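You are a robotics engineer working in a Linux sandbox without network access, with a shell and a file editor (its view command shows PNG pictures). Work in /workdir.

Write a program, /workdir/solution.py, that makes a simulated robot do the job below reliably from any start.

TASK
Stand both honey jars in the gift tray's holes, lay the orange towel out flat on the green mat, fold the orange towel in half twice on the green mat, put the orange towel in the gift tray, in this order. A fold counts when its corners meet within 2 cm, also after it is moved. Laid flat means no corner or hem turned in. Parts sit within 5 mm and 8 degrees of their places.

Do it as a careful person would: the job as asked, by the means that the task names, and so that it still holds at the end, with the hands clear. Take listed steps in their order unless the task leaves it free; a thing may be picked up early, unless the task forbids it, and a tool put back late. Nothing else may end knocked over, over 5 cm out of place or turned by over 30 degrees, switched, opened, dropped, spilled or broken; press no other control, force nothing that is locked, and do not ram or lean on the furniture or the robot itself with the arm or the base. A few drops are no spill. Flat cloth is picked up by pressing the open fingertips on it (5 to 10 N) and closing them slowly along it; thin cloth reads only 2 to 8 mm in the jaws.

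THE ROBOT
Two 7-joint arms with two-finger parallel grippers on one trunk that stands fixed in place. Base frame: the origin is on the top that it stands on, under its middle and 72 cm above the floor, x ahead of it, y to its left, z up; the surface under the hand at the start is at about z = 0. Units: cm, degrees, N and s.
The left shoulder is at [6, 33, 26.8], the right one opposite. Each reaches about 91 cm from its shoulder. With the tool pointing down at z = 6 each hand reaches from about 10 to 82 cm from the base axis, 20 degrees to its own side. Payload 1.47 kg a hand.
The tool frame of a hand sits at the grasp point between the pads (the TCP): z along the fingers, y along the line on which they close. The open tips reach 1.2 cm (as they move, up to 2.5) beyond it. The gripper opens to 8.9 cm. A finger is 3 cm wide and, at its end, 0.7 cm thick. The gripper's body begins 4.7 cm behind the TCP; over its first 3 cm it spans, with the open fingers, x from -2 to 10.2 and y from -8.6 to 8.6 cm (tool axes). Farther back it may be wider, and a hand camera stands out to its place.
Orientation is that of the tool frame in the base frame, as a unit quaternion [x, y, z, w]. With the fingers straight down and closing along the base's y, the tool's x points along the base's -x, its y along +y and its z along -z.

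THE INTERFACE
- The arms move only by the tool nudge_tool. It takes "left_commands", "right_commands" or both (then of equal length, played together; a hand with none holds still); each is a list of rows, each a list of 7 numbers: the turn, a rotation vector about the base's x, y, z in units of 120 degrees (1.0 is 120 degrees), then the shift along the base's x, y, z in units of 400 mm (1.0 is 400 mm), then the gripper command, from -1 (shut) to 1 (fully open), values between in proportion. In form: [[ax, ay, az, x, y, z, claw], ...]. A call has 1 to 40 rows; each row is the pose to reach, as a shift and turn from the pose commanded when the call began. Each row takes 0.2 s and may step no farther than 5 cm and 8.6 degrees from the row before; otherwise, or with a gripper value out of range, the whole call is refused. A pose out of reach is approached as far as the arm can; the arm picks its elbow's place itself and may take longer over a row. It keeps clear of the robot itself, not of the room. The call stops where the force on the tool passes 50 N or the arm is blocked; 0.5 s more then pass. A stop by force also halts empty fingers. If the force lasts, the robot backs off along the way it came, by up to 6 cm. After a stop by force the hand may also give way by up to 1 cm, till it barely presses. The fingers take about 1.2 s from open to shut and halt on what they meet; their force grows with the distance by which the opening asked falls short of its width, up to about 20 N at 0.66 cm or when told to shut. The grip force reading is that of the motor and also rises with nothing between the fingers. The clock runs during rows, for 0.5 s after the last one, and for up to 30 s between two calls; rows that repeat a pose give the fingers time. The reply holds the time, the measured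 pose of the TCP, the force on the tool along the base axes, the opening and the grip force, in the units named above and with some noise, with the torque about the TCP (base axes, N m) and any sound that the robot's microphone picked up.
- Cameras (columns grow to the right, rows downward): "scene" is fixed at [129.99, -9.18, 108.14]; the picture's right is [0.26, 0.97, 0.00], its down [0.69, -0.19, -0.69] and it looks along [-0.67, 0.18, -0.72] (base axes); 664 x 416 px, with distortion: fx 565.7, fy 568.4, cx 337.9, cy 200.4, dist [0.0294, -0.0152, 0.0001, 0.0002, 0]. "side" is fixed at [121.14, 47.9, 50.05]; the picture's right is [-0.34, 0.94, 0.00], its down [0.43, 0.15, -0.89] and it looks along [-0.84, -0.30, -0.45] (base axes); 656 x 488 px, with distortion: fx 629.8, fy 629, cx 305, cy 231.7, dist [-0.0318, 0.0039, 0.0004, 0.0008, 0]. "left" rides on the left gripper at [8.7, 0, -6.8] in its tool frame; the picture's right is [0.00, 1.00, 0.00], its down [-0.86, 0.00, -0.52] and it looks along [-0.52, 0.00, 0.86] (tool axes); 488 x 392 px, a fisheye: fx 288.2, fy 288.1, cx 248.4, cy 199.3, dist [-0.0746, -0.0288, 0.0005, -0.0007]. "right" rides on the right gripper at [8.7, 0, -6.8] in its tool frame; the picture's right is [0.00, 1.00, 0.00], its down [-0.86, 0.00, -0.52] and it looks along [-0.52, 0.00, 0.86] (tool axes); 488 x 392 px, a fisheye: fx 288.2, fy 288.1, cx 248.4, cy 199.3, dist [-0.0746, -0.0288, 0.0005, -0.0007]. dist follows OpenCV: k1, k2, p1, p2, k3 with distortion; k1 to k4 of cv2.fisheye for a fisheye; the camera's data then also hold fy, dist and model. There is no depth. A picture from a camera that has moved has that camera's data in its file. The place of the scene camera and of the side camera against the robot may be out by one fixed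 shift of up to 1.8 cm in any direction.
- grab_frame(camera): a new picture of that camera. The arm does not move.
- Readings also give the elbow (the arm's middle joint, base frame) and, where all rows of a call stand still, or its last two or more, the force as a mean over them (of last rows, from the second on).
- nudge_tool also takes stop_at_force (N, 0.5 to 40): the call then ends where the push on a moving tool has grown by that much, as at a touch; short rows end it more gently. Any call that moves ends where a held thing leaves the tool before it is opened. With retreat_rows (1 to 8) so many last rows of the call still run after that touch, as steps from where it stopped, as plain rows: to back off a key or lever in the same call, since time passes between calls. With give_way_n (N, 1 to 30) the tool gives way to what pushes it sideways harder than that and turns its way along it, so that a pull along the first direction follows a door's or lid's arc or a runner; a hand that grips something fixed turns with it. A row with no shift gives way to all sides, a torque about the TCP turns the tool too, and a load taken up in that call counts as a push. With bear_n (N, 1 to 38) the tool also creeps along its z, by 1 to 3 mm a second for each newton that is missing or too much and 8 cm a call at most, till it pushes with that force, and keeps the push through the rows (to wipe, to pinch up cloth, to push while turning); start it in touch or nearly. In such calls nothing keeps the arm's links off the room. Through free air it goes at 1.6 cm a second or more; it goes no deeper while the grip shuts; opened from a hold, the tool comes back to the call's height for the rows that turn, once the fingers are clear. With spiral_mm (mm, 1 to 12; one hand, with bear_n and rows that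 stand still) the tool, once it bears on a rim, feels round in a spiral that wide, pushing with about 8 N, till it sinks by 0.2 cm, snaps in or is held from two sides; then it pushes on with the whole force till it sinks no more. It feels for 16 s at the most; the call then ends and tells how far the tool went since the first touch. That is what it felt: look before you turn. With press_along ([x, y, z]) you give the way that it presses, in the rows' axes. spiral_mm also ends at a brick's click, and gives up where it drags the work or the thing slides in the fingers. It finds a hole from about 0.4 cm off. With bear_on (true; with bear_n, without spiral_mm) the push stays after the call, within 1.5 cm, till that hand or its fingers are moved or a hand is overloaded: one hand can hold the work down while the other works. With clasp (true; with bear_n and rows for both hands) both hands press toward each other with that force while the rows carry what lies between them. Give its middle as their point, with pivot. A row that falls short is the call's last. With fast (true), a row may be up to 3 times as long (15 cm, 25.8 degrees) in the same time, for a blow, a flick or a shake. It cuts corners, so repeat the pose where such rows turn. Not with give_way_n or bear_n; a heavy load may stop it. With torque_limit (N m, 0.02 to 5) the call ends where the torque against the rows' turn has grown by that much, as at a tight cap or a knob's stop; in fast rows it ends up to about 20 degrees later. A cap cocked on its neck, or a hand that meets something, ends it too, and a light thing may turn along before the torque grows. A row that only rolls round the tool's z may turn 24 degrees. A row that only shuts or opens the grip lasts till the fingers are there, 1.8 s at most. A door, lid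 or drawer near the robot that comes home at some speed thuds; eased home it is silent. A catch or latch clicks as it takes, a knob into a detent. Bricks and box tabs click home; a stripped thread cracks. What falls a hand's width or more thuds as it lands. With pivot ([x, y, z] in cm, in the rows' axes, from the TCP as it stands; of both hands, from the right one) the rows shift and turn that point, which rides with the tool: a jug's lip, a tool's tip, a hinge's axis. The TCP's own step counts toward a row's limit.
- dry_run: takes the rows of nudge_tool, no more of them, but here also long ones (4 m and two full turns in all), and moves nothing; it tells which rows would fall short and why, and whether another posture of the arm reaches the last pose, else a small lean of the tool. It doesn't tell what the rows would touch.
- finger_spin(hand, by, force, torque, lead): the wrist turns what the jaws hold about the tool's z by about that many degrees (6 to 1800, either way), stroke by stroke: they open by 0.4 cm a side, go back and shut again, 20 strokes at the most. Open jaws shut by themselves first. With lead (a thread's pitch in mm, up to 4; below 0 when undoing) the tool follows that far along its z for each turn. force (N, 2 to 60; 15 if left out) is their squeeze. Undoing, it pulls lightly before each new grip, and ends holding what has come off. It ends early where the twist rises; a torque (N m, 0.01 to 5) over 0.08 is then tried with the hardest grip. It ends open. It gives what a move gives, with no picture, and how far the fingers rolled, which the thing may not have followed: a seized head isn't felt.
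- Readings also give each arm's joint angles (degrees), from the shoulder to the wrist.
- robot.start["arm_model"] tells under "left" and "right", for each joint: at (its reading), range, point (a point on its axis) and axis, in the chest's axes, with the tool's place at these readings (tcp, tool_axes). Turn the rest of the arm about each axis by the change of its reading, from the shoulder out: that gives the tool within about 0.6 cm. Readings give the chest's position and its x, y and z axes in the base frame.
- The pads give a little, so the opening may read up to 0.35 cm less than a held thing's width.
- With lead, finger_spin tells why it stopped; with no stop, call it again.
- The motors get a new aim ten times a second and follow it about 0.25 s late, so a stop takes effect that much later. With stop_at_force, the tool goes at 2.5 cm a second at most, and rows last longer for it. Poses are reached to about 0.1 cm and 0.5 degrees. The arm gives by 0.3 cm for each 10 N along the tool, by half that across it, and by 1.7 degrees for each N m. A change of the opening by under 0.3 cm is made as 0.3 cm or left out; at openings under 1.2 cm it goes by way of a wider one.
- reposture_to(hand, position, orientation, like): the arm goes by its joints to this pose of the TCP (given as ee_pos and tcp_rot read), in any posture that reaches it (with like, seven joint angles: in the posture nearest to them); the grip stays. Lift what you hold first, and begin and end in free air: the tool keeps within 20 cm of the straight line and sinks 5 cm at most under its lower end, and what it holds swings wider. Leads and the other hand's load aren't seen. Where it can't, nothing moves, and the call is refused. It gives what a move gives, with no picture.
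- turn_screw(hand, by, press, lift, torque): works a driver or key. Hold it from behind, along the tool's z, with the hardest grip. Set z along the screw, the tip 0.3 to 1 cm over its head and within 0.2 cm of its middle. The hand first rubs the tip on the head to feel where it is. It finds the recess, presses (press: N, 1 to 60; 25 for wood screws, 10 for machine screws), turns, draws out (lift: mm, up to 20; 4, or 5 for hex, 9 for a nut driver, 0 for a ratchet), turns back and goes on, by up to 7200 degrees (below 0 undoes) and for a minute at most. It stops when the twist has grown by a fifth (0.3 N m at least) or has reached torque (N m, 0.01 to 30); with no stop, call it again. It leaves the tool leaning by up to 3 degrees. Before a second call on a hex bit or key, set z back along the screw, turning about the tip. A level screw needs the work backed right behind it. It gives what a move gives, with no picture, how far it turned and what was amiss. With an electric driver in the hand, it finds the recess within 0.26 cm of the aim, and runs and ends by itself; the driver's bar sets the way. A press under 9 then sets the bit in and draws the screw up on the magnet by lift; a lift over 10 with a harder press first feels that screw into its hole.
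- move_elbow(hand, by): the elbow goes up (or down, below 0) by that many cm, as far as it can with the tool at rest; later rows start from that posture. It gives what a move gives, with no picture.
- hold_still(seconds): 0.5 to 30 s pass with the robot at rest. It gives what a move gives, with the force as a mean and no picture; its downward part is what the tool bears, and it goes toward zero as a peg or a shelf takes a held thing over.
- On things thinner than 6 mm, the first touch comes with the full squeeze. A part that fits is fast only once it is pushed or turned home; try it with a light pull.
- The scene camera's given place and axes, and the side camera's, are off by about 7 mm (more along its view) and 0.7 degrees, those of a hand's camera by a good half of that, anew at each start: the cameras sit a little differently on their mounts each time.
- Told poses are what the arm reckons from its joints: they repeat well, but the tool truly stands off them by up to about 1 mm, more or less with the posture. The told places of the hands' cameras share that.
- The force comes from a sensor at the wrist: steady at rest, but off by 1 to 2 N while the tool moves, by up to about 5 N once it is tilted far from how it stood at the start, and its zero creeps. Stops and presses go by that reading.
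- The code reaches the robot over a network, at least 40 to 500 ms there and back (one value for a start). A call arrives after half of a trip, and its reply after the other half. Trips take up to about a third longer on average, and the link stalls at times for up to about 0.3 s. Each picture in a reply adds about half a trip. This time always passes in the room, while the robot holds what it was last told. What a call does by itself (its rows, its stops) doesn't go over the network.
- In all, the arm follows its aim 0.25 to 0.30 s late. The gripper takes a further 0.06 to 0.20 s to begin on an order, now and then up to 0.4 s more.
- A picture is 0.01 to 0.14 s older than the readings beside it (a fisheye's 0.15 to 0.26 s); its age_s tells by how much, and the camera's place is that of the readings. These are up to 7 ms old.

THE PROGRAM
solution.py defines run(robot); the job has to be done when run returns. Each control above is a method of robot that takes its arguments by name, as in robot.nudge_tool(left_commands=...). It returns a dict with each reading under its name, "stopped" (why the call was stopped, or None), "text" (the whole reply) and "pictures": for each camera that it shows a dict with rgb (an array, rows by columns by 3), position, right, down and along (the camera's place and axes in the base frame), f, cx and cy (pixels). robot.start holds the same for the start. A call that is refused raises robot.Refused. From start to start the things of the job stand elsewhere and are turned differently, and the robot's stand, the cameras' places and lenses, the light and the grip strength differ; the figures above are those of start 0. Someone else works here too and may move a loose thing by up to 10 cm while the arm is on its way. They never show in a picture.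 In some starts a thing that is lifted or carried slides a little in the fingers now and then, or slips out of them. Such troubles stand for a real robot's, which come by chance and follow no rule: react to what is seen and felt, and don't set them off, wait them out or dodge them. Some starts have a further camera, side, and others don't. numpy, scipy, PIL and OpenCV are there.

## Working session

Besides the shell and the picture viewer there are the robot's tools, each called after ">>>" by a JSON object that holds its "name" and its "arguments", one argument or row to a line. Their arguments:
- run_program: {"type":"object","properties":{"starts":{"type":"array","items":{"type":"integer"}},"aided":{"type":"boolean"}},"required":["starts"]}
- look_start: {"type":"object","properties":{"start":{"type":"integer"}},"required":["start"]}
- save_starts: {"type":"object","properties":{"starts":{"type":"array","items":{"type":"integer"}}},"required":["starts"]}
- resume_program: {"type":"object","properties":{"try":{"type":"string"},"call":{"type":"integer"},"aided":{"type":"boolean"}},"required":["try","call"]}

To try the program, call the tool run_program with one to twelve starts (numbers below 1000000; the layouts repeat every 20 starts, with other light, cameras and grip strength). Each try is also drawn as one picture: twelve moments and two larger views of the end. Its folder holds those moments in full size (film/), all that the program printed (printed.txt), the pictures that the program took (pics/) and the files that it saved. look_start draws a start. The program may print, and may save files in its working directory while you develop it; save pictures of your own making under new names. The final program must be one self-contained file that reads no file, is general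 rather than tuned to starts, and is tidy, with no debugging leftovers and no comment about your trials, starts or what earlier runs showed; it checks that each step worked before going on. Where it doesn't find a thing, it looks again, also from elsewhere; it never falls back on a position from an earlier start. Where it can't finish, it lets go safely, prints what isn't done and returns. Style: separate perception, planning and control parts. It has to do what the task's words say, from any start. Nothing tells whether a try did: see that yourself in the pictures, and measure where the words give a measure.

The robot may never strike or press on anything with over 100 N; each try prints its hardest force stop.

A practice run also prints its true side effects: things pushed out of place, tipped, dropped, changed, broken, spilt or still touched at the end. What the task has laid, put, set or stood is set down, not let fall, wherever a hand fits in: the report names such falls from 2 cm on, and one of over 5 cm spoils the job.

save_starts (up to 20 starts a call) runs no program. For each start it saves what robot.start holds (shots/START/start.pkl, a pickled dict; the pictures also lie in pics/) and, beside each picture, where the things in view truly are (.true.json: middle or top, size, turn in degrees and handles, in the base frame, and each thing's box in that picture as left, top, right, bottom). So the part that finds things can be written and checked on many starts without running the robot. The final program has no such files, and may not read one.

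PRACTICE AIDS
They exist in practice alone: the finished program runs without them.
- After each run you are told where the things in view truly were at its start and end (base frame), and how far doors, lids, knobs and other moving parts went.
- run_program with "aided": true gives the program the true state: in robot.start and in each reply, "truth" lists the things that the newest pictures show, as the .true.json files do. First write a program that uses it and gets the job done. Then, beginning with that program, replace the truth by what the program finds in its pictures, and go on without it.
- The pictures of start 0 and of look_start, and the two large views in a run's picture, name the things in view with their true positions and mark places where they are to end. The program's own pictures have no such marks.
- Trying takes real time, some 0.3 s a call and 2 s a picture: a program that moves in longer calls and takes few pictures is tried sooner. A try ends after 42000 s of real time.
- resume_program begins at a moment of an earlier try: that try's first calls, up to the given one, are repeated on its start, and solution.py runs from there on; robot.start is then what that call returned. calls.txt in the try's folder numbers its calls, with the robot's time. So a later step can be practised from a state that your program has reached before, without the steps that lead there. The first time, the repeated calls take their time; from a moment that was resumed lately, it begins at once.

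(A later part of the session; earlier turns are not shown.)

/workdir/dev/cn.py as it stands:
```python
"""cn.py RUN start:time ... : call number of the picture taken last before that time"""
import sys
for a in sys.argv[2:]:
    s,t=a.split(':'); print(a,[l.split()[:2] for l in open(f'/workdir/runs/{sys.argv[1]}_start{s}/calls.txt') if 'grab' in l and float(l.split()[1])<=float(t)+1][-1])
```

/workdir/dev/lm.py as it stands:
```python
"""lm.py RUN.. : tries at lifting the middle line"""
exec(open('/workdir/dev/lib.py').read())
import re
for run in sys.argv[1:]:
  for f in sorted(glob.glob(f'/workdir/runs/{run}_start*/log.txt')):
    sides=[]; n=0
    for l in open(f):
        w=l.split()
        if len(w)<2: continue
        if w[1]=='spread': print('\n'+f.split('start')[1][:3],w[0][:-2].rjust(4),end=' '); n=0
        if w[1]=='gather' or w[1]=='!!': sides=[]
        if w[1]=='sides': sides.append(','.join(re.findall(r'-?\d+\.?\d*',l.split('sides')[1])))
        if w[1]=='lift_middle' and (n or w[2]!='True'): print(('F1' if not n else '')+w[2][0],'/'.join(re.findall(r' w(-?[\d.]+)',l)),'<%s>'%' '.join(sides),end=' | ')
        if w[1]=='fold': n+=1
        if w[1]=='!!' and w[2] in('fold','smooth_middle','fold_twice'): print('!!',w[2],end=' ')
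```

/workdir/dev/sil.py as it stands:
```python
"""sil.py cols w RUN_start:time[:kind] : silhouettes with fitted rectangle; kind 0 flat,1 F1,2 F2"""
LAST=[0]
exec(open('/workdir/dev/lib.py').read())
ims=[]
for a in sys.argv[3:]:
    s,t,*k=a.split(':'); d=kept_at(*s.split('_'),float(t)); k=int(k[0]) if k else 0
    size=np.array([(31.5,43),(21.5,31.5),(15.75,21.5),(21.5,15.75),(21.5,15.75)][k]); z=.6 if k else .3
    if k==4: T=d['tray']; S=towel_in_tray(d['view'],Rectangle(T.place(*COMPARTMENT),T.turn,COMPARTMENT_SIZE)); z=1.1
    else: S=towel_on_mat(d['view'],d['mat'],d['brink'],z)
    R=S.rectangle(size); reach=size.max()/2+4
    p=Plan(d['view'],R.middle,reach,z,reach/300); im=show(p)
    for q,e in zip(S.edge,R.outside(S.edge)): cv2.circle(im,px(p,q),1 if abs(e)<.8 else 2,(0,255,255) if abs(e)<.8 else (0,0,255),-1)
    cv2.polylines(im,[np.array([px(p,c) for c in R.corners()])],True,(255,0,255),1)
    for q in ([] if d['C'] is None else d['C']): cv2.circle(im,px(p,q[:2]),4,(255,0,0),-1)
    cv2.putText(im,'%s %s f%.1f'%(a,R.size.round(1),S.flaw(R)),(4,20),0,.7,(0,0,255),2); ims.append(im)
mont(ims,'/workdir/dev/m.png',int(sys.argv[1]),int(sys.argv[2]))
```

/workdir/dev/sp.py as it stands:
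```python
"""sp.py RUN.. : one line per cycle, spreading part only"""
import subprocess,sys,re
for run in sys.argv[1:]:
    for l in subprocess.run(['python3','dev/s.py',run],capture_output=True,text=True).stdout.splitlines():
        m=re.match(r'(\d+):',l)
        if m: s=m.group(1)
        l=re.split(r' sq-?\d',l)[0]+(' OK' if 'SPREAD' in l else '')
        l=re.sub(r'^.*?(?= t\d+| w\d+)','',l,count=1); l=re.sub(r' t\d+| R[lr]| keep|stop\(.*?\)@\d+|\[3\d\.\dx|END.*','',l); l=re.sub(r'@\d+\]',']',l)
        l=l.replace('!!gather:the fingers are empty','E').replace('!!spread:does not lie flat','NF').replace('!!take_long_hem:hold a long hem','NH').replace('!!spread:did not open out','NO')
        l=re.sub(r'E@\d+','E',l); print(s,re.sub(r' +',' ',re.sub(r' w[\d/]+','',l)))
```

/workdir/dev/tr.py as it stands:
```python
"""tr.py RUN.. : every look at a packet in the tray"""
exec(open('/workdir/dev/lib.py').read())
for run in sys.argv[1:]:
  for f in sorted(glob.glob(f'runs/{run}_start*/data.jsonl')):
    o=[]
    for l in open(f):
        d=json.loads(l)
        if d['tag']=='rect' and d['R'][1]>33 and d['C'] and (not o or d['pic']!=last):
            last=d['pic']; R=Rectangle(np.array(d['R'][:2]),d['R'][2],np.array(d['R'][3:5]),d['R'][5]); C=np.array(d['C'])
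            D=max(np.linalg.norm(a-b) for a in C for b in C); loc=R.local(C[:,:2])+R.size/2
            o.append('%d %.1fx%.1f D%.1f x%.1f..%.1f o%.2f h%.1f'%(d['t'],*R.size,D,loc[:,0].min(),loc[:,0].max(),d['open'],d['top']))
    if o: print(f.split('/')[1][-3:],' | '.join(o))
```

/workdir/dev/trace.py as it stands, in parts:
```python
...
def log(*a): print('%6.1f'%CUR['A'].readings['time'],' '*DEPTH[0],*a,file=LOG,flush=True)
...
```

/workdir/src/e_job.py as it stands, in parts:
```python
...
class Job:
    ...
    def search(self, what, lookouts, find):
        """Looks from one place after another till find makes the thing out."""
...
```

>>> {"name": "run_program", "arguments": {
  "starts": [200,201,202,205,207,209,211,213,214,216,217,219],
  "aided": true
}}

```text
start 200: the program ran to its end; ended at 646 s after 250 calls; force stops 0; side effects: none; picture: runs/139_start200/film.png
truly, at the start (base frame, cm): little honey jar middle [42.1, 20.3, 3.8], turned 66.0 degrees; little honey jar middle [42.7, 30.6, 3.8], turned 115.0 degrees; orange towel middle [49.5, -22.0, 2.1], its own corners [[38.7, -31.2, 0.6], [40.3, -22.8, 0.1], [61.4, -16.7, 0.7], [45.3, -26.1, 5.6]], 20% lying open; green mat top [40.0, 10.5, 0.0], turned 90.0 degrees; gift tray top [47.4, 48.0, 0.5], turned 90.0 degrees; gift tray middle [44.0, 48.0, 1.8], turned 90.0 degrees
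truly, at the end (base frame, cm): little honey jar middle [29.8, 41.1, 4.3], turned 104.0 degrees; little honey jar middle [29.9, 55.1, 4.3], turned -151.0 degrees; orange towel middle [47.3, 48.5, 0.9], its own corners [[37.2, 41.0, 0.6], [37.3, 41.0, 1.8], [37.1, 40.4, 1.4], [37.0, 40.7, 0.8]], 25% lying open; green mat top [40.0, 10.5, 0.0], turned 90.0 degrees; gift tray top [47.5, 48.0, 0.5], turned 90.0 degrees; gift tray middle [44.0, 48.0, 1.8], turned 90.0 degrees

start 201: the program ran to its end; ended at 619 s after 225 calls; force stops 0; side effects: none; picture: runs/139_start201/film.png
truly, at the start (base frame, cm): little honey jar middle [32.7, 19.0, 3.8], turned 65.0 degrees; little honey jar middle [39.1, 28.3, 3.8], turned 114.0 degrees; orange towel middle [44.5, -22.0, 2.1], its own corners [[33.7, -31.2, 0.6], [35.2, -22.8, 0.1], [56.4, -16.7, 0.7], [40.2, -26.2, 5.6]], 20% lying open; green mat top [35.0, 10.5, 0.0], turned 90.0 degrees; gift tray top [42.5, 48.0, 0.5], turned 90.0 degrees; gift tray middle [39.0, 48.0, 1.8], turned 90.0 degrees
truly, at the end (base frame, cm): little honey jar middle [24.9, 41.0, 4.3], turned 115.0 degrees; little honey jar middle [24.9, 54.9, 4.3], turned 157.0 degrees; orange towel middle [42.7, 48.7, 0.9], its own corners [[32.8, 41.1, 0.6], [32.2, 41.6, 1.7], [32.4, 40.9, 1.7], [32.4, 40.9, 0.9]], 26% lying open; green mat top [35.0, 10.5, 0.0], turned 90.0 degrees; gift tray top [42.5, 48.0, 0.5], turned 90.0 degrees; gift tray middle [39.0, 48.0, 1.8], turned 90.0 degrees

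start 202: the program ran to its end; ended at 992 s after 338 calls; force stops 0; side effects: none; picture: runs/139_start202/film.png
truly, at the start (base frame, cm): little honey jar middle [45.1, 14.2, 3.8], turned 58.0 degrees; little honey jar middle [41.0, 26.5, 3.8], turned 93.0 degrees; orange towel middle [49.5, -27.0, 2.1], its own corners [[38.7, -36.2, 0.6], [40.2, -27.8, 0.1], [61.4, -21.7, 0.7], [45.2, -31.2, 5.6]], 20% lying open; green mat top [40.0, 5.5, 0.0], turned 90.0 degrees; gift tray top [47.5, 43.0, 0.5], turned 90.0 degrees; gift tray middle [44.0, 43.0, 1.8], turned 90.0 degrees
truly, at the end (base frame, cm): little honey jar middle [29.8, 35.9, 4.3], turned 85.0 degrees; little honey jar middle [29.9, 49.9, 4.3], turned 138.0 degrees; orange towel middle [48.0, 42.6, 1.1], its own corners [[38.4, 34.8, 0.6], [38.6, 34.2, 1.2], [38.9, 33.7, 1.2], [39.1, 33.9, 0.6]], 25% lying open; green mat top [40.0, 5.5, 0.0], turned 90.0 degrees; gift tray top [47.5, 43.0, 0.5], turned 90.0 degrees; gift tray middle [44.0, 43.0, 1.8], turned 90.0 degrees

start 205: the program ran to its end; ended at 636 s after 230 calls; force stops 0; side effects: none; picture: runs/139_start205/film.png
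truly, at the start (base frame, cm): little honey jar middle [44.4, 11.8, 3.8], turned 92.0 degrees; little honey jar middle [42.7, 20.5, 3.8], turned 116.0 degrees; orange towel middle [49.5, -27.0, 2.1], its own corners [[38.7, -36.2, 0.6], [40.2, -27.8, 0.1], [61.4, -21.7, 0.7], [45.2, -31.2, 5.6]], 20% lying open; green mat top [40.0, 5.5, 0.0], turned 90.0 degrees; gift tray top [47.5, 43.0, 0.5], turned 90.0 degrees; gift tray middle [44.0, 43.0, 1.8], turned 90.0 degrees
truly, at the end (base frame, cm): little honey jar middle [29.9, 50.1, 4.3], turned 171.0 degrees; little honey jar middle [29.9, 36.0, 4.3], turned 142.0 degrees; orange towel middle [47.6, 42.3, 0.9], its own corners [[37.7, 33.4, 1.0], [38.5, 33.2, 1.3], [38.8, 34.1, 1.5], [37.8, 34.0, 0.6]], 27% lying open; green mat top [40.0, 5.5, 0.0], turned 90.0 degrees; gift tray top [47.5, 43.0, 0.5], turned 90.0 degrees; gift tray middle [44.0, 43.0, 1.8], turned 90.0 degrees

start 207: the program ran to its end; ended at 822 s after 283 calls; force stops 0; side effects: none; picture: runs/139_start207/film.png
truly, at the start (base frame, cm): little honey jar middle [20.7, 20.6, 3.8], turned 114.0 degrees; little honey jar middle [23.7, 31.7, 3.8], turned 69.0 degrees; orange towel middle [29.5, -17.0, 2.1], its own corners [[18.7, -26.2, 0.6], [20.3, -17.8, 0.1], [41.4, -11.7, 0.7], [25.2, -21.2, 5.6]], 20% lying open; green mat top [20.0, 15.5, 0.0], turned 90.0 degrees; gift tray top [27.5, 53.0, 0.5], turned 90.0 degrees; gift tray middle [24.0, 53.0, 1.8], turned 90.0 degrees
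truly, at the end (base frame, cm): little honey jar middle [9.9, 60.1, 4.3], turned -125.0 degrees; little honey jar middle [9.8, 46.0, 4.3], turned 133.0 degrees; orange towel middle [27.5, 52.3, 0.9], its own corners [[18.6, 42.9, 0.6], [18.8, 42.7, 0.8], [18.4, 44.1, 2.9], [18.5, 43.4, 0.6]], 26% lying open; green mat top [20.0, 15.5, 0.0], turned 90.0 degrees; gift tray top [27.5, 53.0, 0.5], turned 90.0 degrees; gift tray middle [24.0, 53.0, 1.8], turned 90.0 degrees

start 209: the program ran to its end; ended at 2223 s after 774 calls; force stops 0; side effects: none; picture: runs/139_start209/film.png
truly, at the start (base frame, cm): little honey jar middle [31.9, 21.9, 3.8], turned 71.0 degrees; little honey jar middle [35.3, 31.6, 3.8], turned 54.0 degrees; orange towel middle [39.5, -17.0, 2.1], its own corners [[28.7, -26.2, 0.6], [30.3, -17.8, 0.1], [51.4, -11.7, 0.7], [35.2, -21.2, 5.6]], 20% lying open; green mat top [30.0, 15.5, 0.0], turned 90.0 degrees; gift tray top [37.5, 53.0, 0.5], turned 90.0 degrees; gift tray middle [34.0, 53.0, 1.8], turned 90.0 degrees
truly, at the end (base frame, cm): little honey jar middle [19.9, 60.1, 4.3], turned 156.0 degrees; little honey jar middle [19.7, 46.4, 4.3], turned 114.0 degrees; orange towel middle [38.2, 53.2, 0.9], its own corners [[28.8, 44.2, 1.1], [29.3, 44.5, 0.9], [28.8, 45.1, 0.6], [29.4, 45.0, 2.2]], 26% lying open; green mat top [30.0, 15.5, 0.0], turned 90.0 degrees; gift tray top [37.5, 53.1, 0.5], turned 90.0 degrees; gift tray middle [34.0, 53.1, 1.8], turned 90.0 degrees

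start 211: the program ran to its end; ended at 886 s after 334 calls; force stops 0; side effects: none; picture: runs/139_start211/film.png
truly, at the start (base frame, cm): little honey jar middle [34.2, 24.0, 3.8], turned 64.0 degrees; little honey jar middle [38.8, 32.5, 3.8], turned 115.0 degrees; orange towel middle [44.5, -17.0, 2.1], its own corners [[33.7, -26.2, 0.6], [35.3, -17.8, 0.1], [56.4, -11.7, 0.7], [40.3, -21.1, 5.6]], 20% lying open; green mat top [35.0, 15.5, 0.0], turned 90.0 degrees; gift tray top [42.4, 53.0, 0.5], turned 90.0 degrees; gift tray middle [39.0, 53.0, 1.8], turned 90.0 degrees
truly, at the end (base frame, cm): little honey jar middle [24.9, 45.9, 4.3], turned -108.0 degrees; little honey jar middle [24.8, 59.8, 4.3], turned 154.0 degrees; orange towel middle [42.7, 53.2, 0.9], its own corners [[33.0, 45.2, 0.6], [32.4, 45.7, 1.6], [32.7, 44.8, 1.5], [32.9, 45.0, 1.1]], 26% lying open; green mat top [35.0, 15.5, 0.0], turned 90.0 degrees; gift tray top [42.5, 53.0, 0.5], turned 90.0 degrees; gift tray middle [39.0, 53.0, 1.8], turned 90.0 degrees

start 213: the program ran to its end; ended at 2054 s after 779 calls; force stops 1, the hardest at 65 N; side effects: none; picture: runs/139_start213/film.png
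truly, at the start (base frame, cm): little honey jar middle [33.6, 19.1, 3.8], turned 96.0 degrees; little honey jar middle [36.3, 29.7, 3.8], turned 122.0 degrees; orange towel middle [44.5, -22.0, 2.1], its own corners [[33.7, -31.2, 0.6], [35.2, -22.8, 0.1], [56.4, -16.7, 0.7], [40.2, -26.2, 5.6]], 20% lying open; green mat top [35.0, 10.5, 0.0], turned 90.0 degrees; gift tray top [42.5, 48.0, 0.5], turned 90.0 degrees; gift tray middle [39.0, 48.0, 1.8], turned 90.0 degrees
truly, at the end (base frame, cm): little honey jar middle [24.8, 41.1, 4.3], turned 145.0 degrees; little honey jar middle [25.0, 55.0, 4.3], turned 147.0 degrees; orange towel middle [39.5, 2.4, 0.4], its own corners [[30.6, -6.3, 0.3], [29.8, -6.3, 1.4], [28.0, -4.8, 1.7], [30.7, -5.9, 0.1]], 27% lying open; green mat top [35.0, 10.5, 0.0], turned 90.0 degrees; gift tray top [42.5, 48.0, 0.5], turned 90.0 degrees; gift tray middle [39.0, 48.0, 1.8], turned 90.0 degrees
Not done, because dev limit: lay the towel flat, fold it twice and put it in the tray

start 214: the program ran to its end; ended at 614 s after 224 calls; force stops 0; side effects: none; picture: runs/139_start214/film.png
truly, at the start (base frame, cm): little honey jar middle [32.8, 25.5, 3.8], turned 64.0 degrees; little honey jar middle [39.9, 36.0, 3.8], turned 54.0 degrees; orange towel middle [44.5, -17.0, 2.1], its own corners [[33.7, -26.2, 0.6], [35.3, -17.8, 0.1], [56.4, -11.7, 0.7], [40.2, -21.2, 5.6]], 20% lying open; green mat top [35.0, 15.5, 0.0], turned 90.0 degrees; gift tray top [42.5, 53.0, 0.5], turned 90.0 degrees; gift tray middle [39.0, 53.0, 1.8], turned 90.0 degrees
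truly, at the end (base frame, cm): little honey jar middle [24.9, 45.9, 4.3], turned 114.0 degrees; little honey jar middle [25.0, 60.0, 4.3], turned 104.0 degrees; orange towel middle [43.1, 53.2, 0.9], its own corners [[33.3, 45.2, 0.6], [33.3, 45.1, 1.6], [33.4, 44.5, 1.5], [33.4, 44.8, 1.0]], 26% lying open; green mat top [35.0, 15.5, 0.0], turned 90.0 degrees; gift tray top [42.5, 53.0, 0.5], turned 90.0 degrees; gift tray middle [39.0, 53.0, 1.8], turned 90.0 degrees

start 216: the program ran to its end; ended at 2124 s after 765 calls; force stops 0; side effects: none; picture: runs/139_start216/film.png
truly, at the start (base frame, cm): little honey jar middle [20.8, 20.2, 3.8], turned 124.0 degrees; little honey jar middle [23.8, 37.1, 3.8], turned 96.0 degrees; orange towel middle [29.5, -17.0, 2.1], its own corners [[18.7, -26.2, 0.6], [20.3, -17.8, 0.1], [41.4, -11.7, 0.7], [25.3, -21.1, 5.6]], 20% lying open; green mat top [20.0, 15.5, 0.0], turned 90.0 degrees; gift tray top [27.4, 53.0, 0.5], turned 90.0 degrees; gift tray middle [24.0, 53.0, 1.8], turned 90.0 degrees
truly, at the end (base frame, cm): little honey jar middle [9.7, 60.0, 4.3], turned -114.0 degrees; little honey jar middle [9.7, 46.1, 4.3], turned 156.0 degrees; orange towel middle [19.6, 7.9, 1.8], its own corners [[15.4, 0.6, 0.1], [26.4, 6.3, 3.3], [19.4, 13.1, 0.1], [25.5, 11.2, 1.9]], 15% lying open; green mat top [20.0, 15.5, 0.0], turned 90.0 degrees; gift tray top [27.5, 53.0, 0.5], turned 90.0 degrees; gift tray middle [24.0, 53.0, 1.8], turned 90.0 degrees
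Not done, because dev limit: lay the towel flat, fold it twice and put it in the tray

start 217: the program ran to its end; ended at 675 s after 241 calls; force stops 0; side effects: none; picture: runs/139_start217/film.png
truly, at the start (base frame, cm): little honey jar middle [18.4, 22.1, 3.8], turned 60.0 degrees; little honey jar middle [24.8, 31.5, 3.8], turned 77.0 degrees; orange towel middle [29.5, -17.0, 2.1], its own corners [[18.7, -26.2, 0.6], [20.3, -17.8, 0.1], [41.4, -11.7, 0.7], [25.2, -21.2, 5.6]], 20% lying open; green mat top [20.0, 15.5, 0.0], turned 90.0 degrees; gift tray top [27.5, 53.0, 0.5], turned 90.0 degrees; gift tray middle [24.0, 53.0, 1.8], turned 90.0 degrees
truly, at the end (base frame, cm): little honey jar middle [10.0, 59.9, 4.3], turned -178.0 degrees; little honey jar middle [9.9, 45.9, 4.3], turned 154.0 degrees; orange towel middle [27.8, 53.3, 0.9], its own corners [[17.5, 46.0, 0.6], [18.0, 45.7, 1.2], [18.0, 45.3, 0.9], [17.7, 45.4, 0.8]], 26% lying open; green mat top [20.0, 15.5, 0.0], turned 90.0 degrees; gift tray top [27.5, 53.0, 0.5], turned 90.0 degrees; gift tray middle [24.0, 53.0, 1.8], turned 90.0 degrees

start 219: the program ran to its end; ended at 568 s after 201 calls; force stops 0; side effects: none; picture: runs/139_start219/film.png
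truly, at the start (base frame, cm): little honey jar middle [30.3, 20.6, 3.8], turned 126.0 degrees; little honey jar middle [28.6, 34.8, 3.8], turned 96.0 degrees; orange towel middle [39.5, -17.0, 2.1], its own corners [[28.7, -26.2, 0.6], [30.3, -17.8, 0.1], [51.4, -11.7, 0.7], [35.2, -21.2, 5.6]], 20% lying open; green mat top [30.0, 15.5, 0.0], turned 90.0 degrees; gift tray top [37.5, 53.0, 0.5], turned 90.0 degrees; gift tray middle [34.0, 53.0, 1.8], turned 90.0 degrees
truly, at the end (base frame, cm): little honey jar middle [19.9, 59.8, 4.3], turned -145.0 degrees; little honey jar middle [20.0, 45.9, 4.3], turned 134.0 degrees; orange towel middle [38.1, 52.7, 1.1], its own corners [[28.6, 44.5, 1.5], [28.5, 44.4, 0.6], [28.6, 44.0, 0.8], [28.9, 44.0, 1.0]], 25% lying open; green mat top [30.0, 15.5, 0.0], turned 90.0 degrees; gift tray top [37.5, 53.0, 0.5], turned 90.0 degrees; gift tray middle [34.0, 53.0, 1.8], turned 90.0 degrees
```

```bash
cd /workdir; python3 dev/sp.py 139 | cut -c1-170; python3 dev/lm.py 139; echo; python3 dev/tr.py 139; grep -h "stop:" runs/139_*/log.txt | cut -c1-200; grep -n -i "force" runs/139_start213/calls.txt | grep -i "stopp\|65" | head -3 | cut -c1-300
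```

```text
200  tr S44 S36 42.4 f1.0 o0.87] 43.1 f0.4 o0.99] iron iron 43.1 f0.4 o1.00] 43.6 f0.4 o0.98] OK
201  E tr S47 S40 42.7 f0.6 o0.92] 43.1 f0.6 o0.99] iron 43.1 f0.4 o0.99] 43.5 f0.4 o1.00] OK
202  tr S47 !!stretch:the fingers are empty@331 
202  tr S39 tr S45 S36 [20.3x42.1 f1.4 o0.80] 43.0 f0.8 o0.99] iron iron 43.3 f0.4 o0.99] OK
205  tr !!take_long_hem:the fingers are empty@168 
205  S41 S35 42.4 f0.8 o0.86] 43.2 f0.6 o0.99] iron 43.3 f0.4 o0.99] OK
207  tr S47 S37 [22.1x43.0 f2.0 o0.78] 43.1 f3.4 o0.95] iron 43.0 f3.4 o0.95] iron 43.0 f3.4 o0.95] NF@366 
207  S44 S35 [22.4x43.0 f1.0 o0.85] 42.6 f0.5 o0.97] iron 42.8 f0.6 o0.98] OK
209  tr S47 S36 41.8 f1.0 o0.77] 43.0 f1.5 o0.99] iron 43.2 f0.9 o0.99] 43.5 f0.7 o0.99] OK
209  !!trail:where it should be@889 
209  tr tr tr S46 S38 41.9 f2.1 o0.85] 43.2 f2.0 o0.98] iron iron 43.0 f1.2 o0.96] iron 43.0 f1.3 o0.96] NF@1275 
209  S37 tr S42 S33 42.3 f1.4 o0.85] 43.2 f1.9 o0.98] iron iron 43.3 f1.1 o0.97] iron 43.4 f1.2 o0.97] NF@1603 
209  E E S45 S36 42.1 f1.1 o0.81] 43.1 f1.4 o0.99] iron iron 42.9 f1.2 o0.96] iron 43.3 f0.7 o0.96] 43.6 f0.6 o0.99] OK
211  tr S47 S40 42.8 f0.6 o0.92] 43.2 f0.6 o0.99] iron 43.3 f0.5 o0.99] 43.5 f0.5 o0.99] OK
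213  tr S47 S40 42.7 f0.6 o0.81] 43.0 f0.6 o0.97] iron 43.1 f0.5 o0.97] 43.4 f0.5 o0.98] OK
213  tr S47 E E S35 42.8 f0.8 o0.88] 43.2 f0.9 o1.00] iron iron 43.4 f0.8 o1.00] iron 43.2 f1.1 o0.97] NF@943 
213  S47 S38 43.2 f0.5 o0.87] 43.0 f1.4 o0.99] iron iron 43.4 f0.5 o0.98] 43.2 f0.3 o0.98] OK
213  S47 !!take_long_hem:the fingers are empty@1461 
213  tr tr S46 E S39 42.8 f1.0 o0.75] 43.2 f0.7 o0.99] iron iron 43.4 f0.5 o0.98] 43.4 f0.3 o0.99] OK
214  tr S47 S40 42.8 f0.5 o0.93] 43.3 f0.5 o0.98] iron 43.2 f0.4 o0.98] 43.6 f0.4 o1.00] OK
216  tr S47 S36 43.0 f1.3 o0.74] 40.0 f2.8 o0.86] NF@308 
216  S47 S39 43.0 f3.1 o0.77] 43.0 f3.1 o0.97] iron 43.1 f3.1 o0.97] NF@507 
216  S45 S41 !!spread:where it should be@649 
216  tr S39 tr S43 S37 [22.3x43.0 f0.6 o0.80] 43.0 f1.3 o0.96] iron 43.1 f0.8 o0.98] iron 43.2 f0.8 o0.98] NF@954 
216  S47 S42 NH@1088 
216  S43 S28 NH@1188 
216  tr tr E E E 
216  E E S46 S38 43.0 f0.7 o0.76] 43.0 f0.6 o0.96] iron 43.0 f0.5 o0.97] iron 43.0 f0.5 o0.97] NF@1594 
216  S47 S35 [25.6x43.0 f0.6 o0.88] 43.0 f1.2 o0.97] iron 43.2 f1.4 o0.97] iron 43.2 f1.3 o0.98] NF@1802 
216  E E S46 S26 NH@1989 
216  S41 S35 !!spread:where it should be@2093 
217  E tr S46 S36 43.0 f1.5 o0.83] 43.0 f0.6 o0.97] iron 42.9 f0.6 o0.98] iron 43.0 f0.6 o0.98] 42.6 f0.5 o0.97] 42.9 f0.5 o0.98] OK
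219  tr S47 S33 [22.1x42.3 f0.9 o0.86] 43.0 f0.5 o0.99] OK

200  406 T 0.47/0.47 <12.9,12.8 12.9,12.8> | 
201  373 T 0.44/0.44 <12.8,12.4 12.6,12.3> | 
202  660 T 0.45/0.35 <12.,10.8 12.4,12.5> | 
205  346 T 0.36/0.47 <12.7,11.7 12.6,12.7> | 
207  558 T 0.36/0.48 <12.6,12.4 12.5,13.5> | 
209  418 T 0.36/0.48 <13.,12.7 12.7,12.8> | 
209 1912 T 0.36/0.44 <13.1,12.5 13.1,12.4> | 
211  612 T 0.40/0.47 <12.9,12.5 12.9,12.6> | 
213  329 T 0.48/0.45 <12.4,12.2 12.7,12.7> | 
213 1155 F 0.59/0.25 <11.9,13.2 12.,14.2> | F 0.59/1.04 <11.5,14.3 12.,13.3> | F 0.64/1.12 <11.5,13.5 12.2,13.6> | !! fold 
213 1772 F 0.39/0.45 <11.2,12.2 11.9,13.6> | T 0.39/0.48 <11.3,12.5 12.4,11.9> | !! fold_twice 
214  337 T 0.43/0.49 <13.2,12.2 13.2,13.> | 
217  420 T 0.36/0.64 <12.7,12.2 13.1,13.3> | 
219  303 T 0.45/0.53 <12.7,12.4 12.1,12.8> | 
200 637 21.1x16.1 D1.2 x-0.3..-0.0 o0.25 h1.9
201 611 21.0x15.9 D1.3 x-0.4..0.2 o0.26 h2.6
202 949 20.2x16.2 D1.2 x-0.4..0.2 o0.25 h4.4 | 984 20.3x16.1 D1.3 x-0.4..0.2 o0.25 h4.3
205 597 21.1x15.9 D1.5 x-0.9..0.0 o0.27 h2.9 | 624 21.1x15.9 D1.4 x-1.0..0.2 o0.27 h2.8
207 810 21.2x16.0 D2.6 x-0.3..-0.2 o0.26 h2.9
209 722 20.9x15.8 D2.8 x-0.6..0.2 o0.25 h3.3 | 747 20.8x15.8 D2.6 x-0.5..0.1 o0.25 h3.3 | 772 20.7x15.8 D2.4 x-0.5..0.1 o0.25 h3.3 | 2189 21.1x16.1 D2.1 x-0.4..0.3 o0.26 h2.6 | 2214 21.2x16.0 D1.7 x-0.3..0.4 o0.26 h2.3
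211 876 21.2x16.1 D1.3 x-0.1..0.4 o0.26 h2.4
213 578 21.1x16.2 D1.0 x-0.5..-0.2 o0.26 h2.0 | 600 21.2x16.1 D0.9 x-0.3..-0.0 o0.26 h2.0 | 622 21.3x16.1 D0.8 x-0.3..0.1 o0.26 h2.0
214 603 21.1x16.2 D1.1 x-0.2..-0.2 o0.26 h2.2
217 663 20.9x16.0 D0.9 x-0.6..-0.1 o0.26 h2.4
219 559 20.8x15.7 D0.9 x-0.7..-0.3 o0.25 h4.0
 162.2         stop: stopped in row 4 (left hand): the held thing left the tool; the commanded pose is now the measured one l[39.0,0.1,4.0] w0.00 r[31.0,-51.1,27.9] w8.84 goal [ 39.2  -0.1   4.7 205.3
 618.4        stop: stopped in row 3 (left hand): the held thing left the tool; the commanded pose is now the measured one l[26.0,11.0,7.5] w7.40 r[31.0,-51.1,28.0] w8.88 goal [ 26.2  10.8   8.2 181.8
  96.9       stop: stopped in row 7 (left hand): the held thing left the tool; the commanded pose is now the measured one l[32.7,34.5,11.9] w2.07 r[31.0,-51.2,28.0] w8.87 goal [ 24.7  45.9  11.8 214.5
 232.5       stop: stopped in row 5 (left hand): the held thing left the tool; the commanded pose is now the measured one l[42.6,10.1,11.8] w3.72 r[31.0,-51.1,28.0] w8.87 goal [ 24.8  45.9  11.8 214.4
 298.6       stop: stopped in row 6 (left hand): the held thing left the tool; the commanded pose is now the measured one l[42.9,11.8,11.9] w1.81 r[31.0,-51.1,28.0] w8.87 goal [ 24.8  45.9  11.8 214.4
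 786.2        stop: stopped in row 4 (left hand): the held thing left the tool; the commanded pose is now the measured one l[46.7,14.3,4.1] w0.00 r[25.0,-17.1,3.3] w0.31 goal [ 46.9  14.2   4.7 105.  
1728.3       stop: stopped in row 4 (left hand): the force on the tool passed its limit at 65 N (the readings are from after the  l[24.8,18.6,2.6] w0.00 r[24.8,-3.4,3.0] w0.00 goal [ 24.7  18.7   3.  
 108.3        stop: stopped in row 3 (left hand): it sank and bears again, or is held from two sides; the commanded pose is now th l[20.0,59.8,6.8] w5.11 r[31.0,-51.2,28.0] w8.89 goal [ 20.1  60.    8
```

```bash
cd /workdir && grep -E "shortfall|flaw|rectangle" runs/139_start213/log.txt | awk '$1>570 && $1<630' | cut -c1-100; awk '$1>600' runs/139_start207/log.txt | grep -E "shortfall|flaw|fold|unbend|press_out|take_spine|pack" | sed -E 's/l\[.*C\[/C[/' | cut -c1-130; python3 dev/sil.py 4 330 139_213:578:4 139_213:622:4 139_207:810:4 139_209:772:4
```

```text
 578.5   rectangle R([42.6 47.9] 7.5 [21.1 16.2] -0.9)
 578.5   rectangle R([42.7 48. ] 8.9 [21.5 16.5] -4.7)
 578.5   shortfall 2.16 1.14
 578.5   shortfall 0.35 -15.05
 578.5   flaw 0.70
 600.8   rectangle R([42.5 47.9] 7.8 [21.2 16.1] -0.5)
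 600.8   rectangle R([42.6 48. ] 9.3 [21.6 16.5] -3.9)
 600.8   shortfall 2.05 1.29
 600.8   shortfall 0.34 -15.03
 600.8   flaw 0.74
 622.7   rectangle R([42.5 47.8] 8.6 [21.3 16.1] -0.8)
 622.7   rectangle R([42.6 47.8] 10.2 [21.5 16.5] -3.7)
 622.7   shortfall 2.02 1.37
 622.7   shortfall 0.31 -14.96
 622.7   flaw 0.80
 621.7    flaw 0.54
 621.7   fold R([28.8  8.3] 0.7 [21.6 31.6] 0.5) C[[39.5,-7.3,0.5],[39.1,24.1,0.1],[38.9,23.1,2.1],[39.4,-6.9,1.9]] o0.50 top2.1 d
 642.5   unbend_corners R([29.2  8.3] 1.5 [21.5 31.6] -0.3) C[[39.9,-7.4,0.2],[39.5,24.2,0.1],[39.6,24.1,1.3],[40.1,-7.3,0.3]] o0.
 693.2   fold R([31.3  3. ] 0.7 [16.1 21.9] 0.2) C[[39.2,-7.5,0.1],[39.5,-7.3,0.2],[38.8,-7.9,1.9],[38.6,-7.7,0.1]] o0.26 top1.9 d
 720.8   press_out  C[[40.8,-6.8,0.2],[41.0,-6.5,0.2],[40.1,-7.1,2.0],[40.1,-7.0,0.1]] o0.26 top2.0 d[0.4,2.1,1.9,0.7,2.0,1.0] m[3
 745.9   shortfall 0.42 0.93
 745.9   shortfall 0.26 0.43
 745.9   flaw 0.36
 745.9  fold_twice R([30.2  7.7] 5.4 [21.9 16.1] -0.8) C[[20.4,-1.3,0.2],[20.6,-1.5,0.2],[20.0,-0.5,2.0],[20.1,-0.6,0.1]] o0.26 to
 796.3   take_spine  C[[24.1,2.9,0.1],[24.3,2.7,0.2],[23.8,3.7,2.0],[23.9,3.6,0.1]] o0.21 top9.0 d[0.3,2.1,1.9,0.7,2.1,1.0] m[33.2
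 810.4   shortfall 0.62 0.97
 810.4   shortfall 0.12 -15.38
 810.4   flaw 0.37
 810.4  pack  C[[18.6,42.9,0.6],[18.8,42.7,0.8],[18.4,44.1,2.9],[18.5,43.4,0.6]] o0.26 top2.9 d[0.3,2.6,2.4,0.5,2.6,0.8] m[27.5,52
```

View /workdir/dev/m.png

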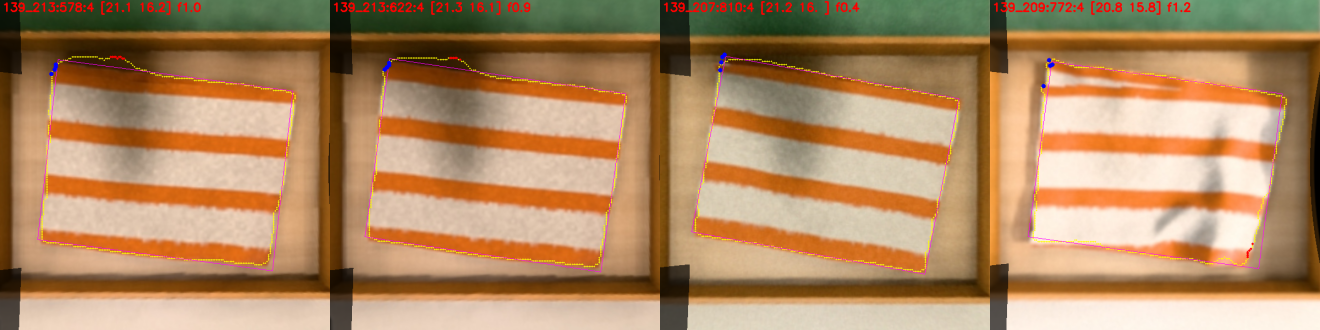

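```bash
cd /workdir && cat > dev/dz.py <<'E'
"""dz.py RUN.. : corner heights by step"""
import sys,re,glob,json,numpy as np
for run in sys.argv[1:]:
  for f in sorted(glob.glob(f'runs/{run}_start*/log.txt')):
    o=[]
    for l in open(f):
        w=l.split(); C=re.search(r'C(\[\[.*?\]\])',l)
        if len(w)<2 or not C: continue
        C=np.array(json.loads(C.group(1)))
        if w[1]=='spread': o=[]
        if w[1] in('spread','fold','unbend_corners','press_out','pack'):
            z=np.round(10*(C[:,2]-C[:,2].min())).astype(int); o.append({'spread':'S','fold':'F','unbend_corners':'U','press_out':'p' if C[0,1]<30 else 'q','pack':'END'}[w[1]]+','.join(map(str,z)))
        if w[1]=='pack' or (w[1]=='!!' and w[2] in('pack','fold_twice')): print(f.split('/')[1][-3:],' '.join(o),'' if w[1]=='pack' else '!!')
E
python3 dev/dz.py 117 138 139; grep -h " rectangle R(\[[0-9. ]* [45][0-9]\." runs/13[89]_*/log.txt | sed -E 's/.*\] +(-?[0-9.]+) \[.*/\1/' | awk 'NR%2==1' | tr '\n' ' '
```

```text
160 S6,0,0,0 F12,2,0,6 U13,2,0,6 F0,5,8,2 p0,6,4,2 q0,7,4,2 END0,7,4,2 
162 S4,14,0,7 F0,0,5,14 U0,0,5,2 F2,4,10,0 p2,4,11,0 q3,3,11,0 END3,3,11,0 
165 S8,0,0,0 F12,2,0,7 U11,1,0,4 F0,3,4,2 p0,4,4,2 q0,7,4,2 END0,7,4,2 
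167 S0,0,0,0 F4,0,0,2 U6,2,0,2 F0,9,7,3 p0,8,7,3 q0,9,7,3 q0,8,6,3 !!
168 S0,0,0,0 F6,2,0,1 U5,1,0,4 F0,7,4,2 p0,5,4,2 END0,5,3,2 
169 S0,0,0,0 F3,1,0,1 U4,2,0,2 F0,7,9,1 p0,5,5,2 q0,9,8,2 q0,8,6,2 !!
172 S0,9,2,12 F1,0,14,14 U1,0,5,6 F1,2,13,0 p1,2,12,0 q1,3,13,0 END1,3,13,0 
173 S2,11,0,13 F0,0,9,16 U0,0,7,14 F0,1,10,0 p0,1,8,0 p0,1,8,0 !!
173 S2,8,0,11 F0,0,12,14 U0,0,10,13 F2,2,15,0 p2,2,13,0 END2,2,13,0 
175 S0,5,8,4 F0,0,10,7 U0,0,6,6 F1,2,11,0 p1,2,12,0 q1,1,10,0 END1,1,10,0 
176 S5,0,4,0 F6,2,0,4 U9,2,0,6 F0,5,9,0 p0,6,8,0 q0,8,7,0 END0,8,7,0 
177 S2,11,2,0 F17,14,0,13 U10,10,0,6 F0,16,5,3 p0,16,5,3 END0,17,6,2 
179 S3,12,2,0 F8,14,0,0 U8,7,0,0 F0,15,10,3 p0,16,5,3 q0,16,7,4 q0,68,16,4 !!
179 S0,0,0,3 F5,6,4,0 U3,3,2,0 F8,0,1,5 p7,0,1,5 END6,0,0,5 
181 S0,0,0,0 F3,0,3,4 U0,0,4,2 F1,0,0,5 p2,0,0,5 p2,0,0,5 p1,0,0,5 !!
183 S7,0,6,1 F19,7,0,3 U12,6,0,3 F14,0,6,10 p13,0,6,10 p12,0,5,10 p14,0,5,10 !!
184 S0,6,2,0 F2,0,16,4 U2,0,12,3 F1,4,17,0 p1,3,10,0 p1,3,9,0 p1,3,10,0 !!
186 S0,0,6,0 F1,1,0,1 U5,4,0,3 F0,9,8,3 p0,8,7,3 p0,8,7,3 END0,10,8,3 
190 S0,0,3,0 F4,2,0,1 U6,5,0,3 F0,12,11,3 p0,13,7,3 p0,11,5,3 q0,12,5,3 END0,12,5,3 
194 S5,0,5,0 F10,2,0,5 U8,2,0,1 F0,6,8,2 p0,6,5,3 p0,61,9,2 p0,9,5,3 q0,9,5,3 q0,8,3,2 !!
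196 S0,12,0,0 F5,12,0,1 U4,4,2,0 F0,9,5,4 p0,9,5,4 q0,8,5,3 q0,8,5,3 !!
197 S0,0,4,0 F20,2,0,15 U10,5,0,5 F0,10,6,4 p0,10,6,4 p0,10,6,4 q0,11,5,3 END0,11,5,3 
198 S4,0,0,0 F7,0,0,2 U6,1,0,3 F0,11,12,3 p0,10,10,4 p0,10,11,4 q0,12,11,4 END0,12,11,4 
200 S0,0,0,0 F9,2,0,6 U8,4,0,6 F0,11,7,2 p0,11,7,3 END0,12,8,2 
201 S0,0,0,0 F1,2,3,0 U2,3,3,0 F0,6,14,3 p0,8,10,3 END0,11,11,3 
202 S0,8,0,0 F7,10,0,5 U4,2,0,3 F0,8,7,0 p0,8,7,0 p0,9,7,0 q0,6,6,0 END0,6,6,0 
205 S1,0,4,2 F0,1,2,6 U0,2,4,6 F4,7,10,0 p4,7,8,0 q4,7,9,0 END4,7,9,0 
207 S0,15,18,12 F4,0,20,18 U1,0,12,2 F0,1,18,0 p1,1,19,0 END0,2,23,0 
209 S6,0,4,13 F8,2,0,0 U2,2,0,0 F0,7,9,2 p0,6,7,2 p0,7,8,2 p0,7,5,2 q0,8,8,2 q0,8,8,2 !!
209 S6,0,2,20 F1,0,10,21 U3,0,11,10 F3,3,0,16 p5,3,0,16 p5,3,0,18 q5,3,0,16 END5,3,0,16 
211 S0,0,5,0 F2,5,6,0 U2,5,0,0 F0,6,11,5 p0,8,8,5 p0,9,8,5 END0,10,9,5 
213 S0,0,0,0 F2,3,2,0 U1,3,3,0 F0,6,14,3 p0,6,8,4 p0,5,7,4 q0,7,8,3 q0,7,7,3 !!
213 S0,0,14,0 F0,7,15,1 U0,6,15,2 F2,9,20,0 p2,13,14,0 p2,13,14,0 p2,13,16,0 !!
214 S3,0,0,0 F6,6,6,0 U8,3,2,0 F0,9,9,3 p0,8,7,4 p0,9,7,4 END0,10,9,4 
217 S0,0,11,0 F18,3,0,14 U5,2,0,3 F0,5,4,2 p0,4,3,2 END0,6,3,2 
219 S7,1,4,0 F9,3,0,0 U3,2,0,0 F10,0,2,5 p8,0,2,4 END9,0,2,4 
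2.0 3.8 4.5 11.7 12.3 13.0 5.2 6.2 12.4 1.3 2.3 3.4 7.6 2.1 0.5 4.7 5.7 7.4 8.0 10.3 6.4 7.2 7.9 5.3 6.6 3.1 7.5 7.8 8.6 4.5 1.5 5.3 
```

```bash
cd /workdir && awk '$1>1700 && $1<1740' runs/139_start213/log.txt | cut -c1-420; python3 dev/cn.py 139 213:1728; tail -n +640 runs/139_start213/calls.txt | head -30 | cut -c1-150 | grep -B4 -A2 "172[89]"; grep -B3 -h "passed its limit" runs/117_start172/log.txt | cut -c1-420 | tail -1
```

```text
1706.6   stroke  l[26.1,25.4,8.5] w0.00 r[26.2,-6.7,8.5] w0.00 C[[54.5,-11.7,0.1],[23.8,-11.6,0.1],[23.5,30.8,1.3],[53.8,31.1,0.2]] o0.99 top1.3 d[30.7,42.4,30.3,42.8,52.6,52.2] m[38.9,9.7]
1711.0   rectangle R([39.1  9.4] 0.4 [31.5 43.2] -0.2)
1711.0   flaw 0.73
1715.1    reposture right [-137   66  132  134  -44   99   11]
1718.9    reposture left [ 23 -50 -42 137 -31  86  -4]
1728.3       stop: stopped in row 4 (left hand): the force on the tool passed its limit at 65 N (the readings are from after the  l[24.8,18.6,2.6] w0.00 r[24.8,-3.4,3.0] w0.00 goal [ 24.7  18.7   3.  180.4   0.    0.    0. ] [ 20 -18  24 175  19  23  25]
1734.5    stroke  l[24.8,18.6,2.7] w0.00 r[24.7,-13.8,8.6] w0.00 C[[54.5,-11.7,0.1],[23.6,-12.1,0.1],[23.5,30.7,1.3],[53.8,31.0,0.3]] o0.99 top1.3 d[30.9,42.8,30.3,42.7,52.5,52.6] m[38.9,9.6]
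1735.6   smooth_corner 
213:1728 ['651', '1711.0']
653 1718.9 s reposture_to
654 1720.3 s reposture_to
655 1724.5 s nudge_tool
656 1727.1 s nudge_tool
657 1728.3 s nudge_tool
658 1733.3 s nudge_tool
659 1734.5 s nudge_tool
 590.1       stop: stopped in row 4 (left hand): the force on the tool passed its limit at 61 N (the readings are from after the  l[26.5,13.6,2.6] w0.00 r[26.4,-8.2,2.9] w0.00 goal [ 26.4  13.8   3.  180.4   0.    0.    0. ] [ 15  -9  32 167  13  21  35]
```

```bash
cd /workdir && python3 dev/sil.py 4 340 139_216:308 139_216:507 139_216:954 139_216:1594 139_216:1802 139_207:366 139_209:1275 139_209:1603 139_213:943 138_180:358 138_180:625 117_167:1402; grep -h "!! s" runs/139_start{216,207,209,213}/log.txt | sed -E 's/l\[.*C\[/C[/' | cut -c1-150
```

```text
 308.6  !! spread the towel does not lie flat C[[44.5,32.8,0.8],[13.5,33.9,0.1],[11.0,-2.3,0.1],[41.6,-6.8,0.1]] o0.86 top2.8 d[31.0,36.3,30.9,39.7,48
 507.7  !! spread the towel does not lie flat C[[11.5,-5.7,0.8],[41.4,-6.6,1.8],[44.6,35.2,0.1],[18.5,33.3,0.1]] o0.97 top2.1 d[29.9,42.0,26.2,39.6,52
 649.5  !! spread the towel is not where it should be C[[51.5,-21.0,-26.8],[52.3,-11.1,-39.2],[40.6,-16.3,-26.1],[42.5,-15.6,0.1]] o0.14 top3.0 d[15.9
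 954.2  !! spread the towel does not lie flat C[[13.6,35.9,1.0],[44.5,34.1,0.1],[40.7,-8.6,0.9],[11.2,-4.4,2.1]] o0.98 top2.1 d[31.0,42.9,29.8,40.4,52
1594.7  !! spread the towel does not lie flat C[[13.8,36.6,0.1],[44.3,33.5,0.1],[40.6,-9.2,0.1],[10.5,-4.5,1.5]] o0.97 top1.5 d[30.7,42.9,30.5,41.3,53
1802.1  !! spread the towel does not lie flat C[[40.6,-9.3,1.0],[10.9,-5.2,0.1],[13.6,36.6,0.1],[44.2,33.2,0.6]] o0.98 top1.5 d[30.0,41.9,30.8,42.7,53
2093.0  !! spread the towel is not where it should be C[[48.9,2.6,-4.8],[48.0,-16.2,-0.3],[43.5,-18.0,-25.8],[43.4,-13.2,-38.4]] o0.12 top3.4 d[19.4,2
 366.2  !! spread the towel does not lie flat C[[44.6,35.3,0.1],[21.8,29.4,0.3],[10.6,-6.0,0.1],[41.3,-7.8,0.4]] o0.95 top1.4 d[23.6,37.1,30.8,43.2,53
1275.0  !! spread the towel does not lie flat C[[18.9,-5.8,1.2],[48.7,-5.3,0.3],[48.8,37.3,0.1],[18.8,34.3,2.3]] o0.96 top2.3 d[29.8,42.6,30.2,40.1,52
1603.7  !! spread the towel does not lie flat C[[17.9,34.5,0.5],[48.9,35.9,0.3],[50.3,-7.0,0.1],[21.5,-6.5,0.1]] o0.97 top1.1 d[31.0,42.9,28.8,41.2,52
 943.2  !! spread the towel does not lie flat C[[22.2,-10.0,0.1],[53.3,-10.3,0.1],[53.7,32.7,0.1],[22.4,31.8,0.1]] o0.97 top0.9 d[31.1,43.0,31.3,41.8,
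```

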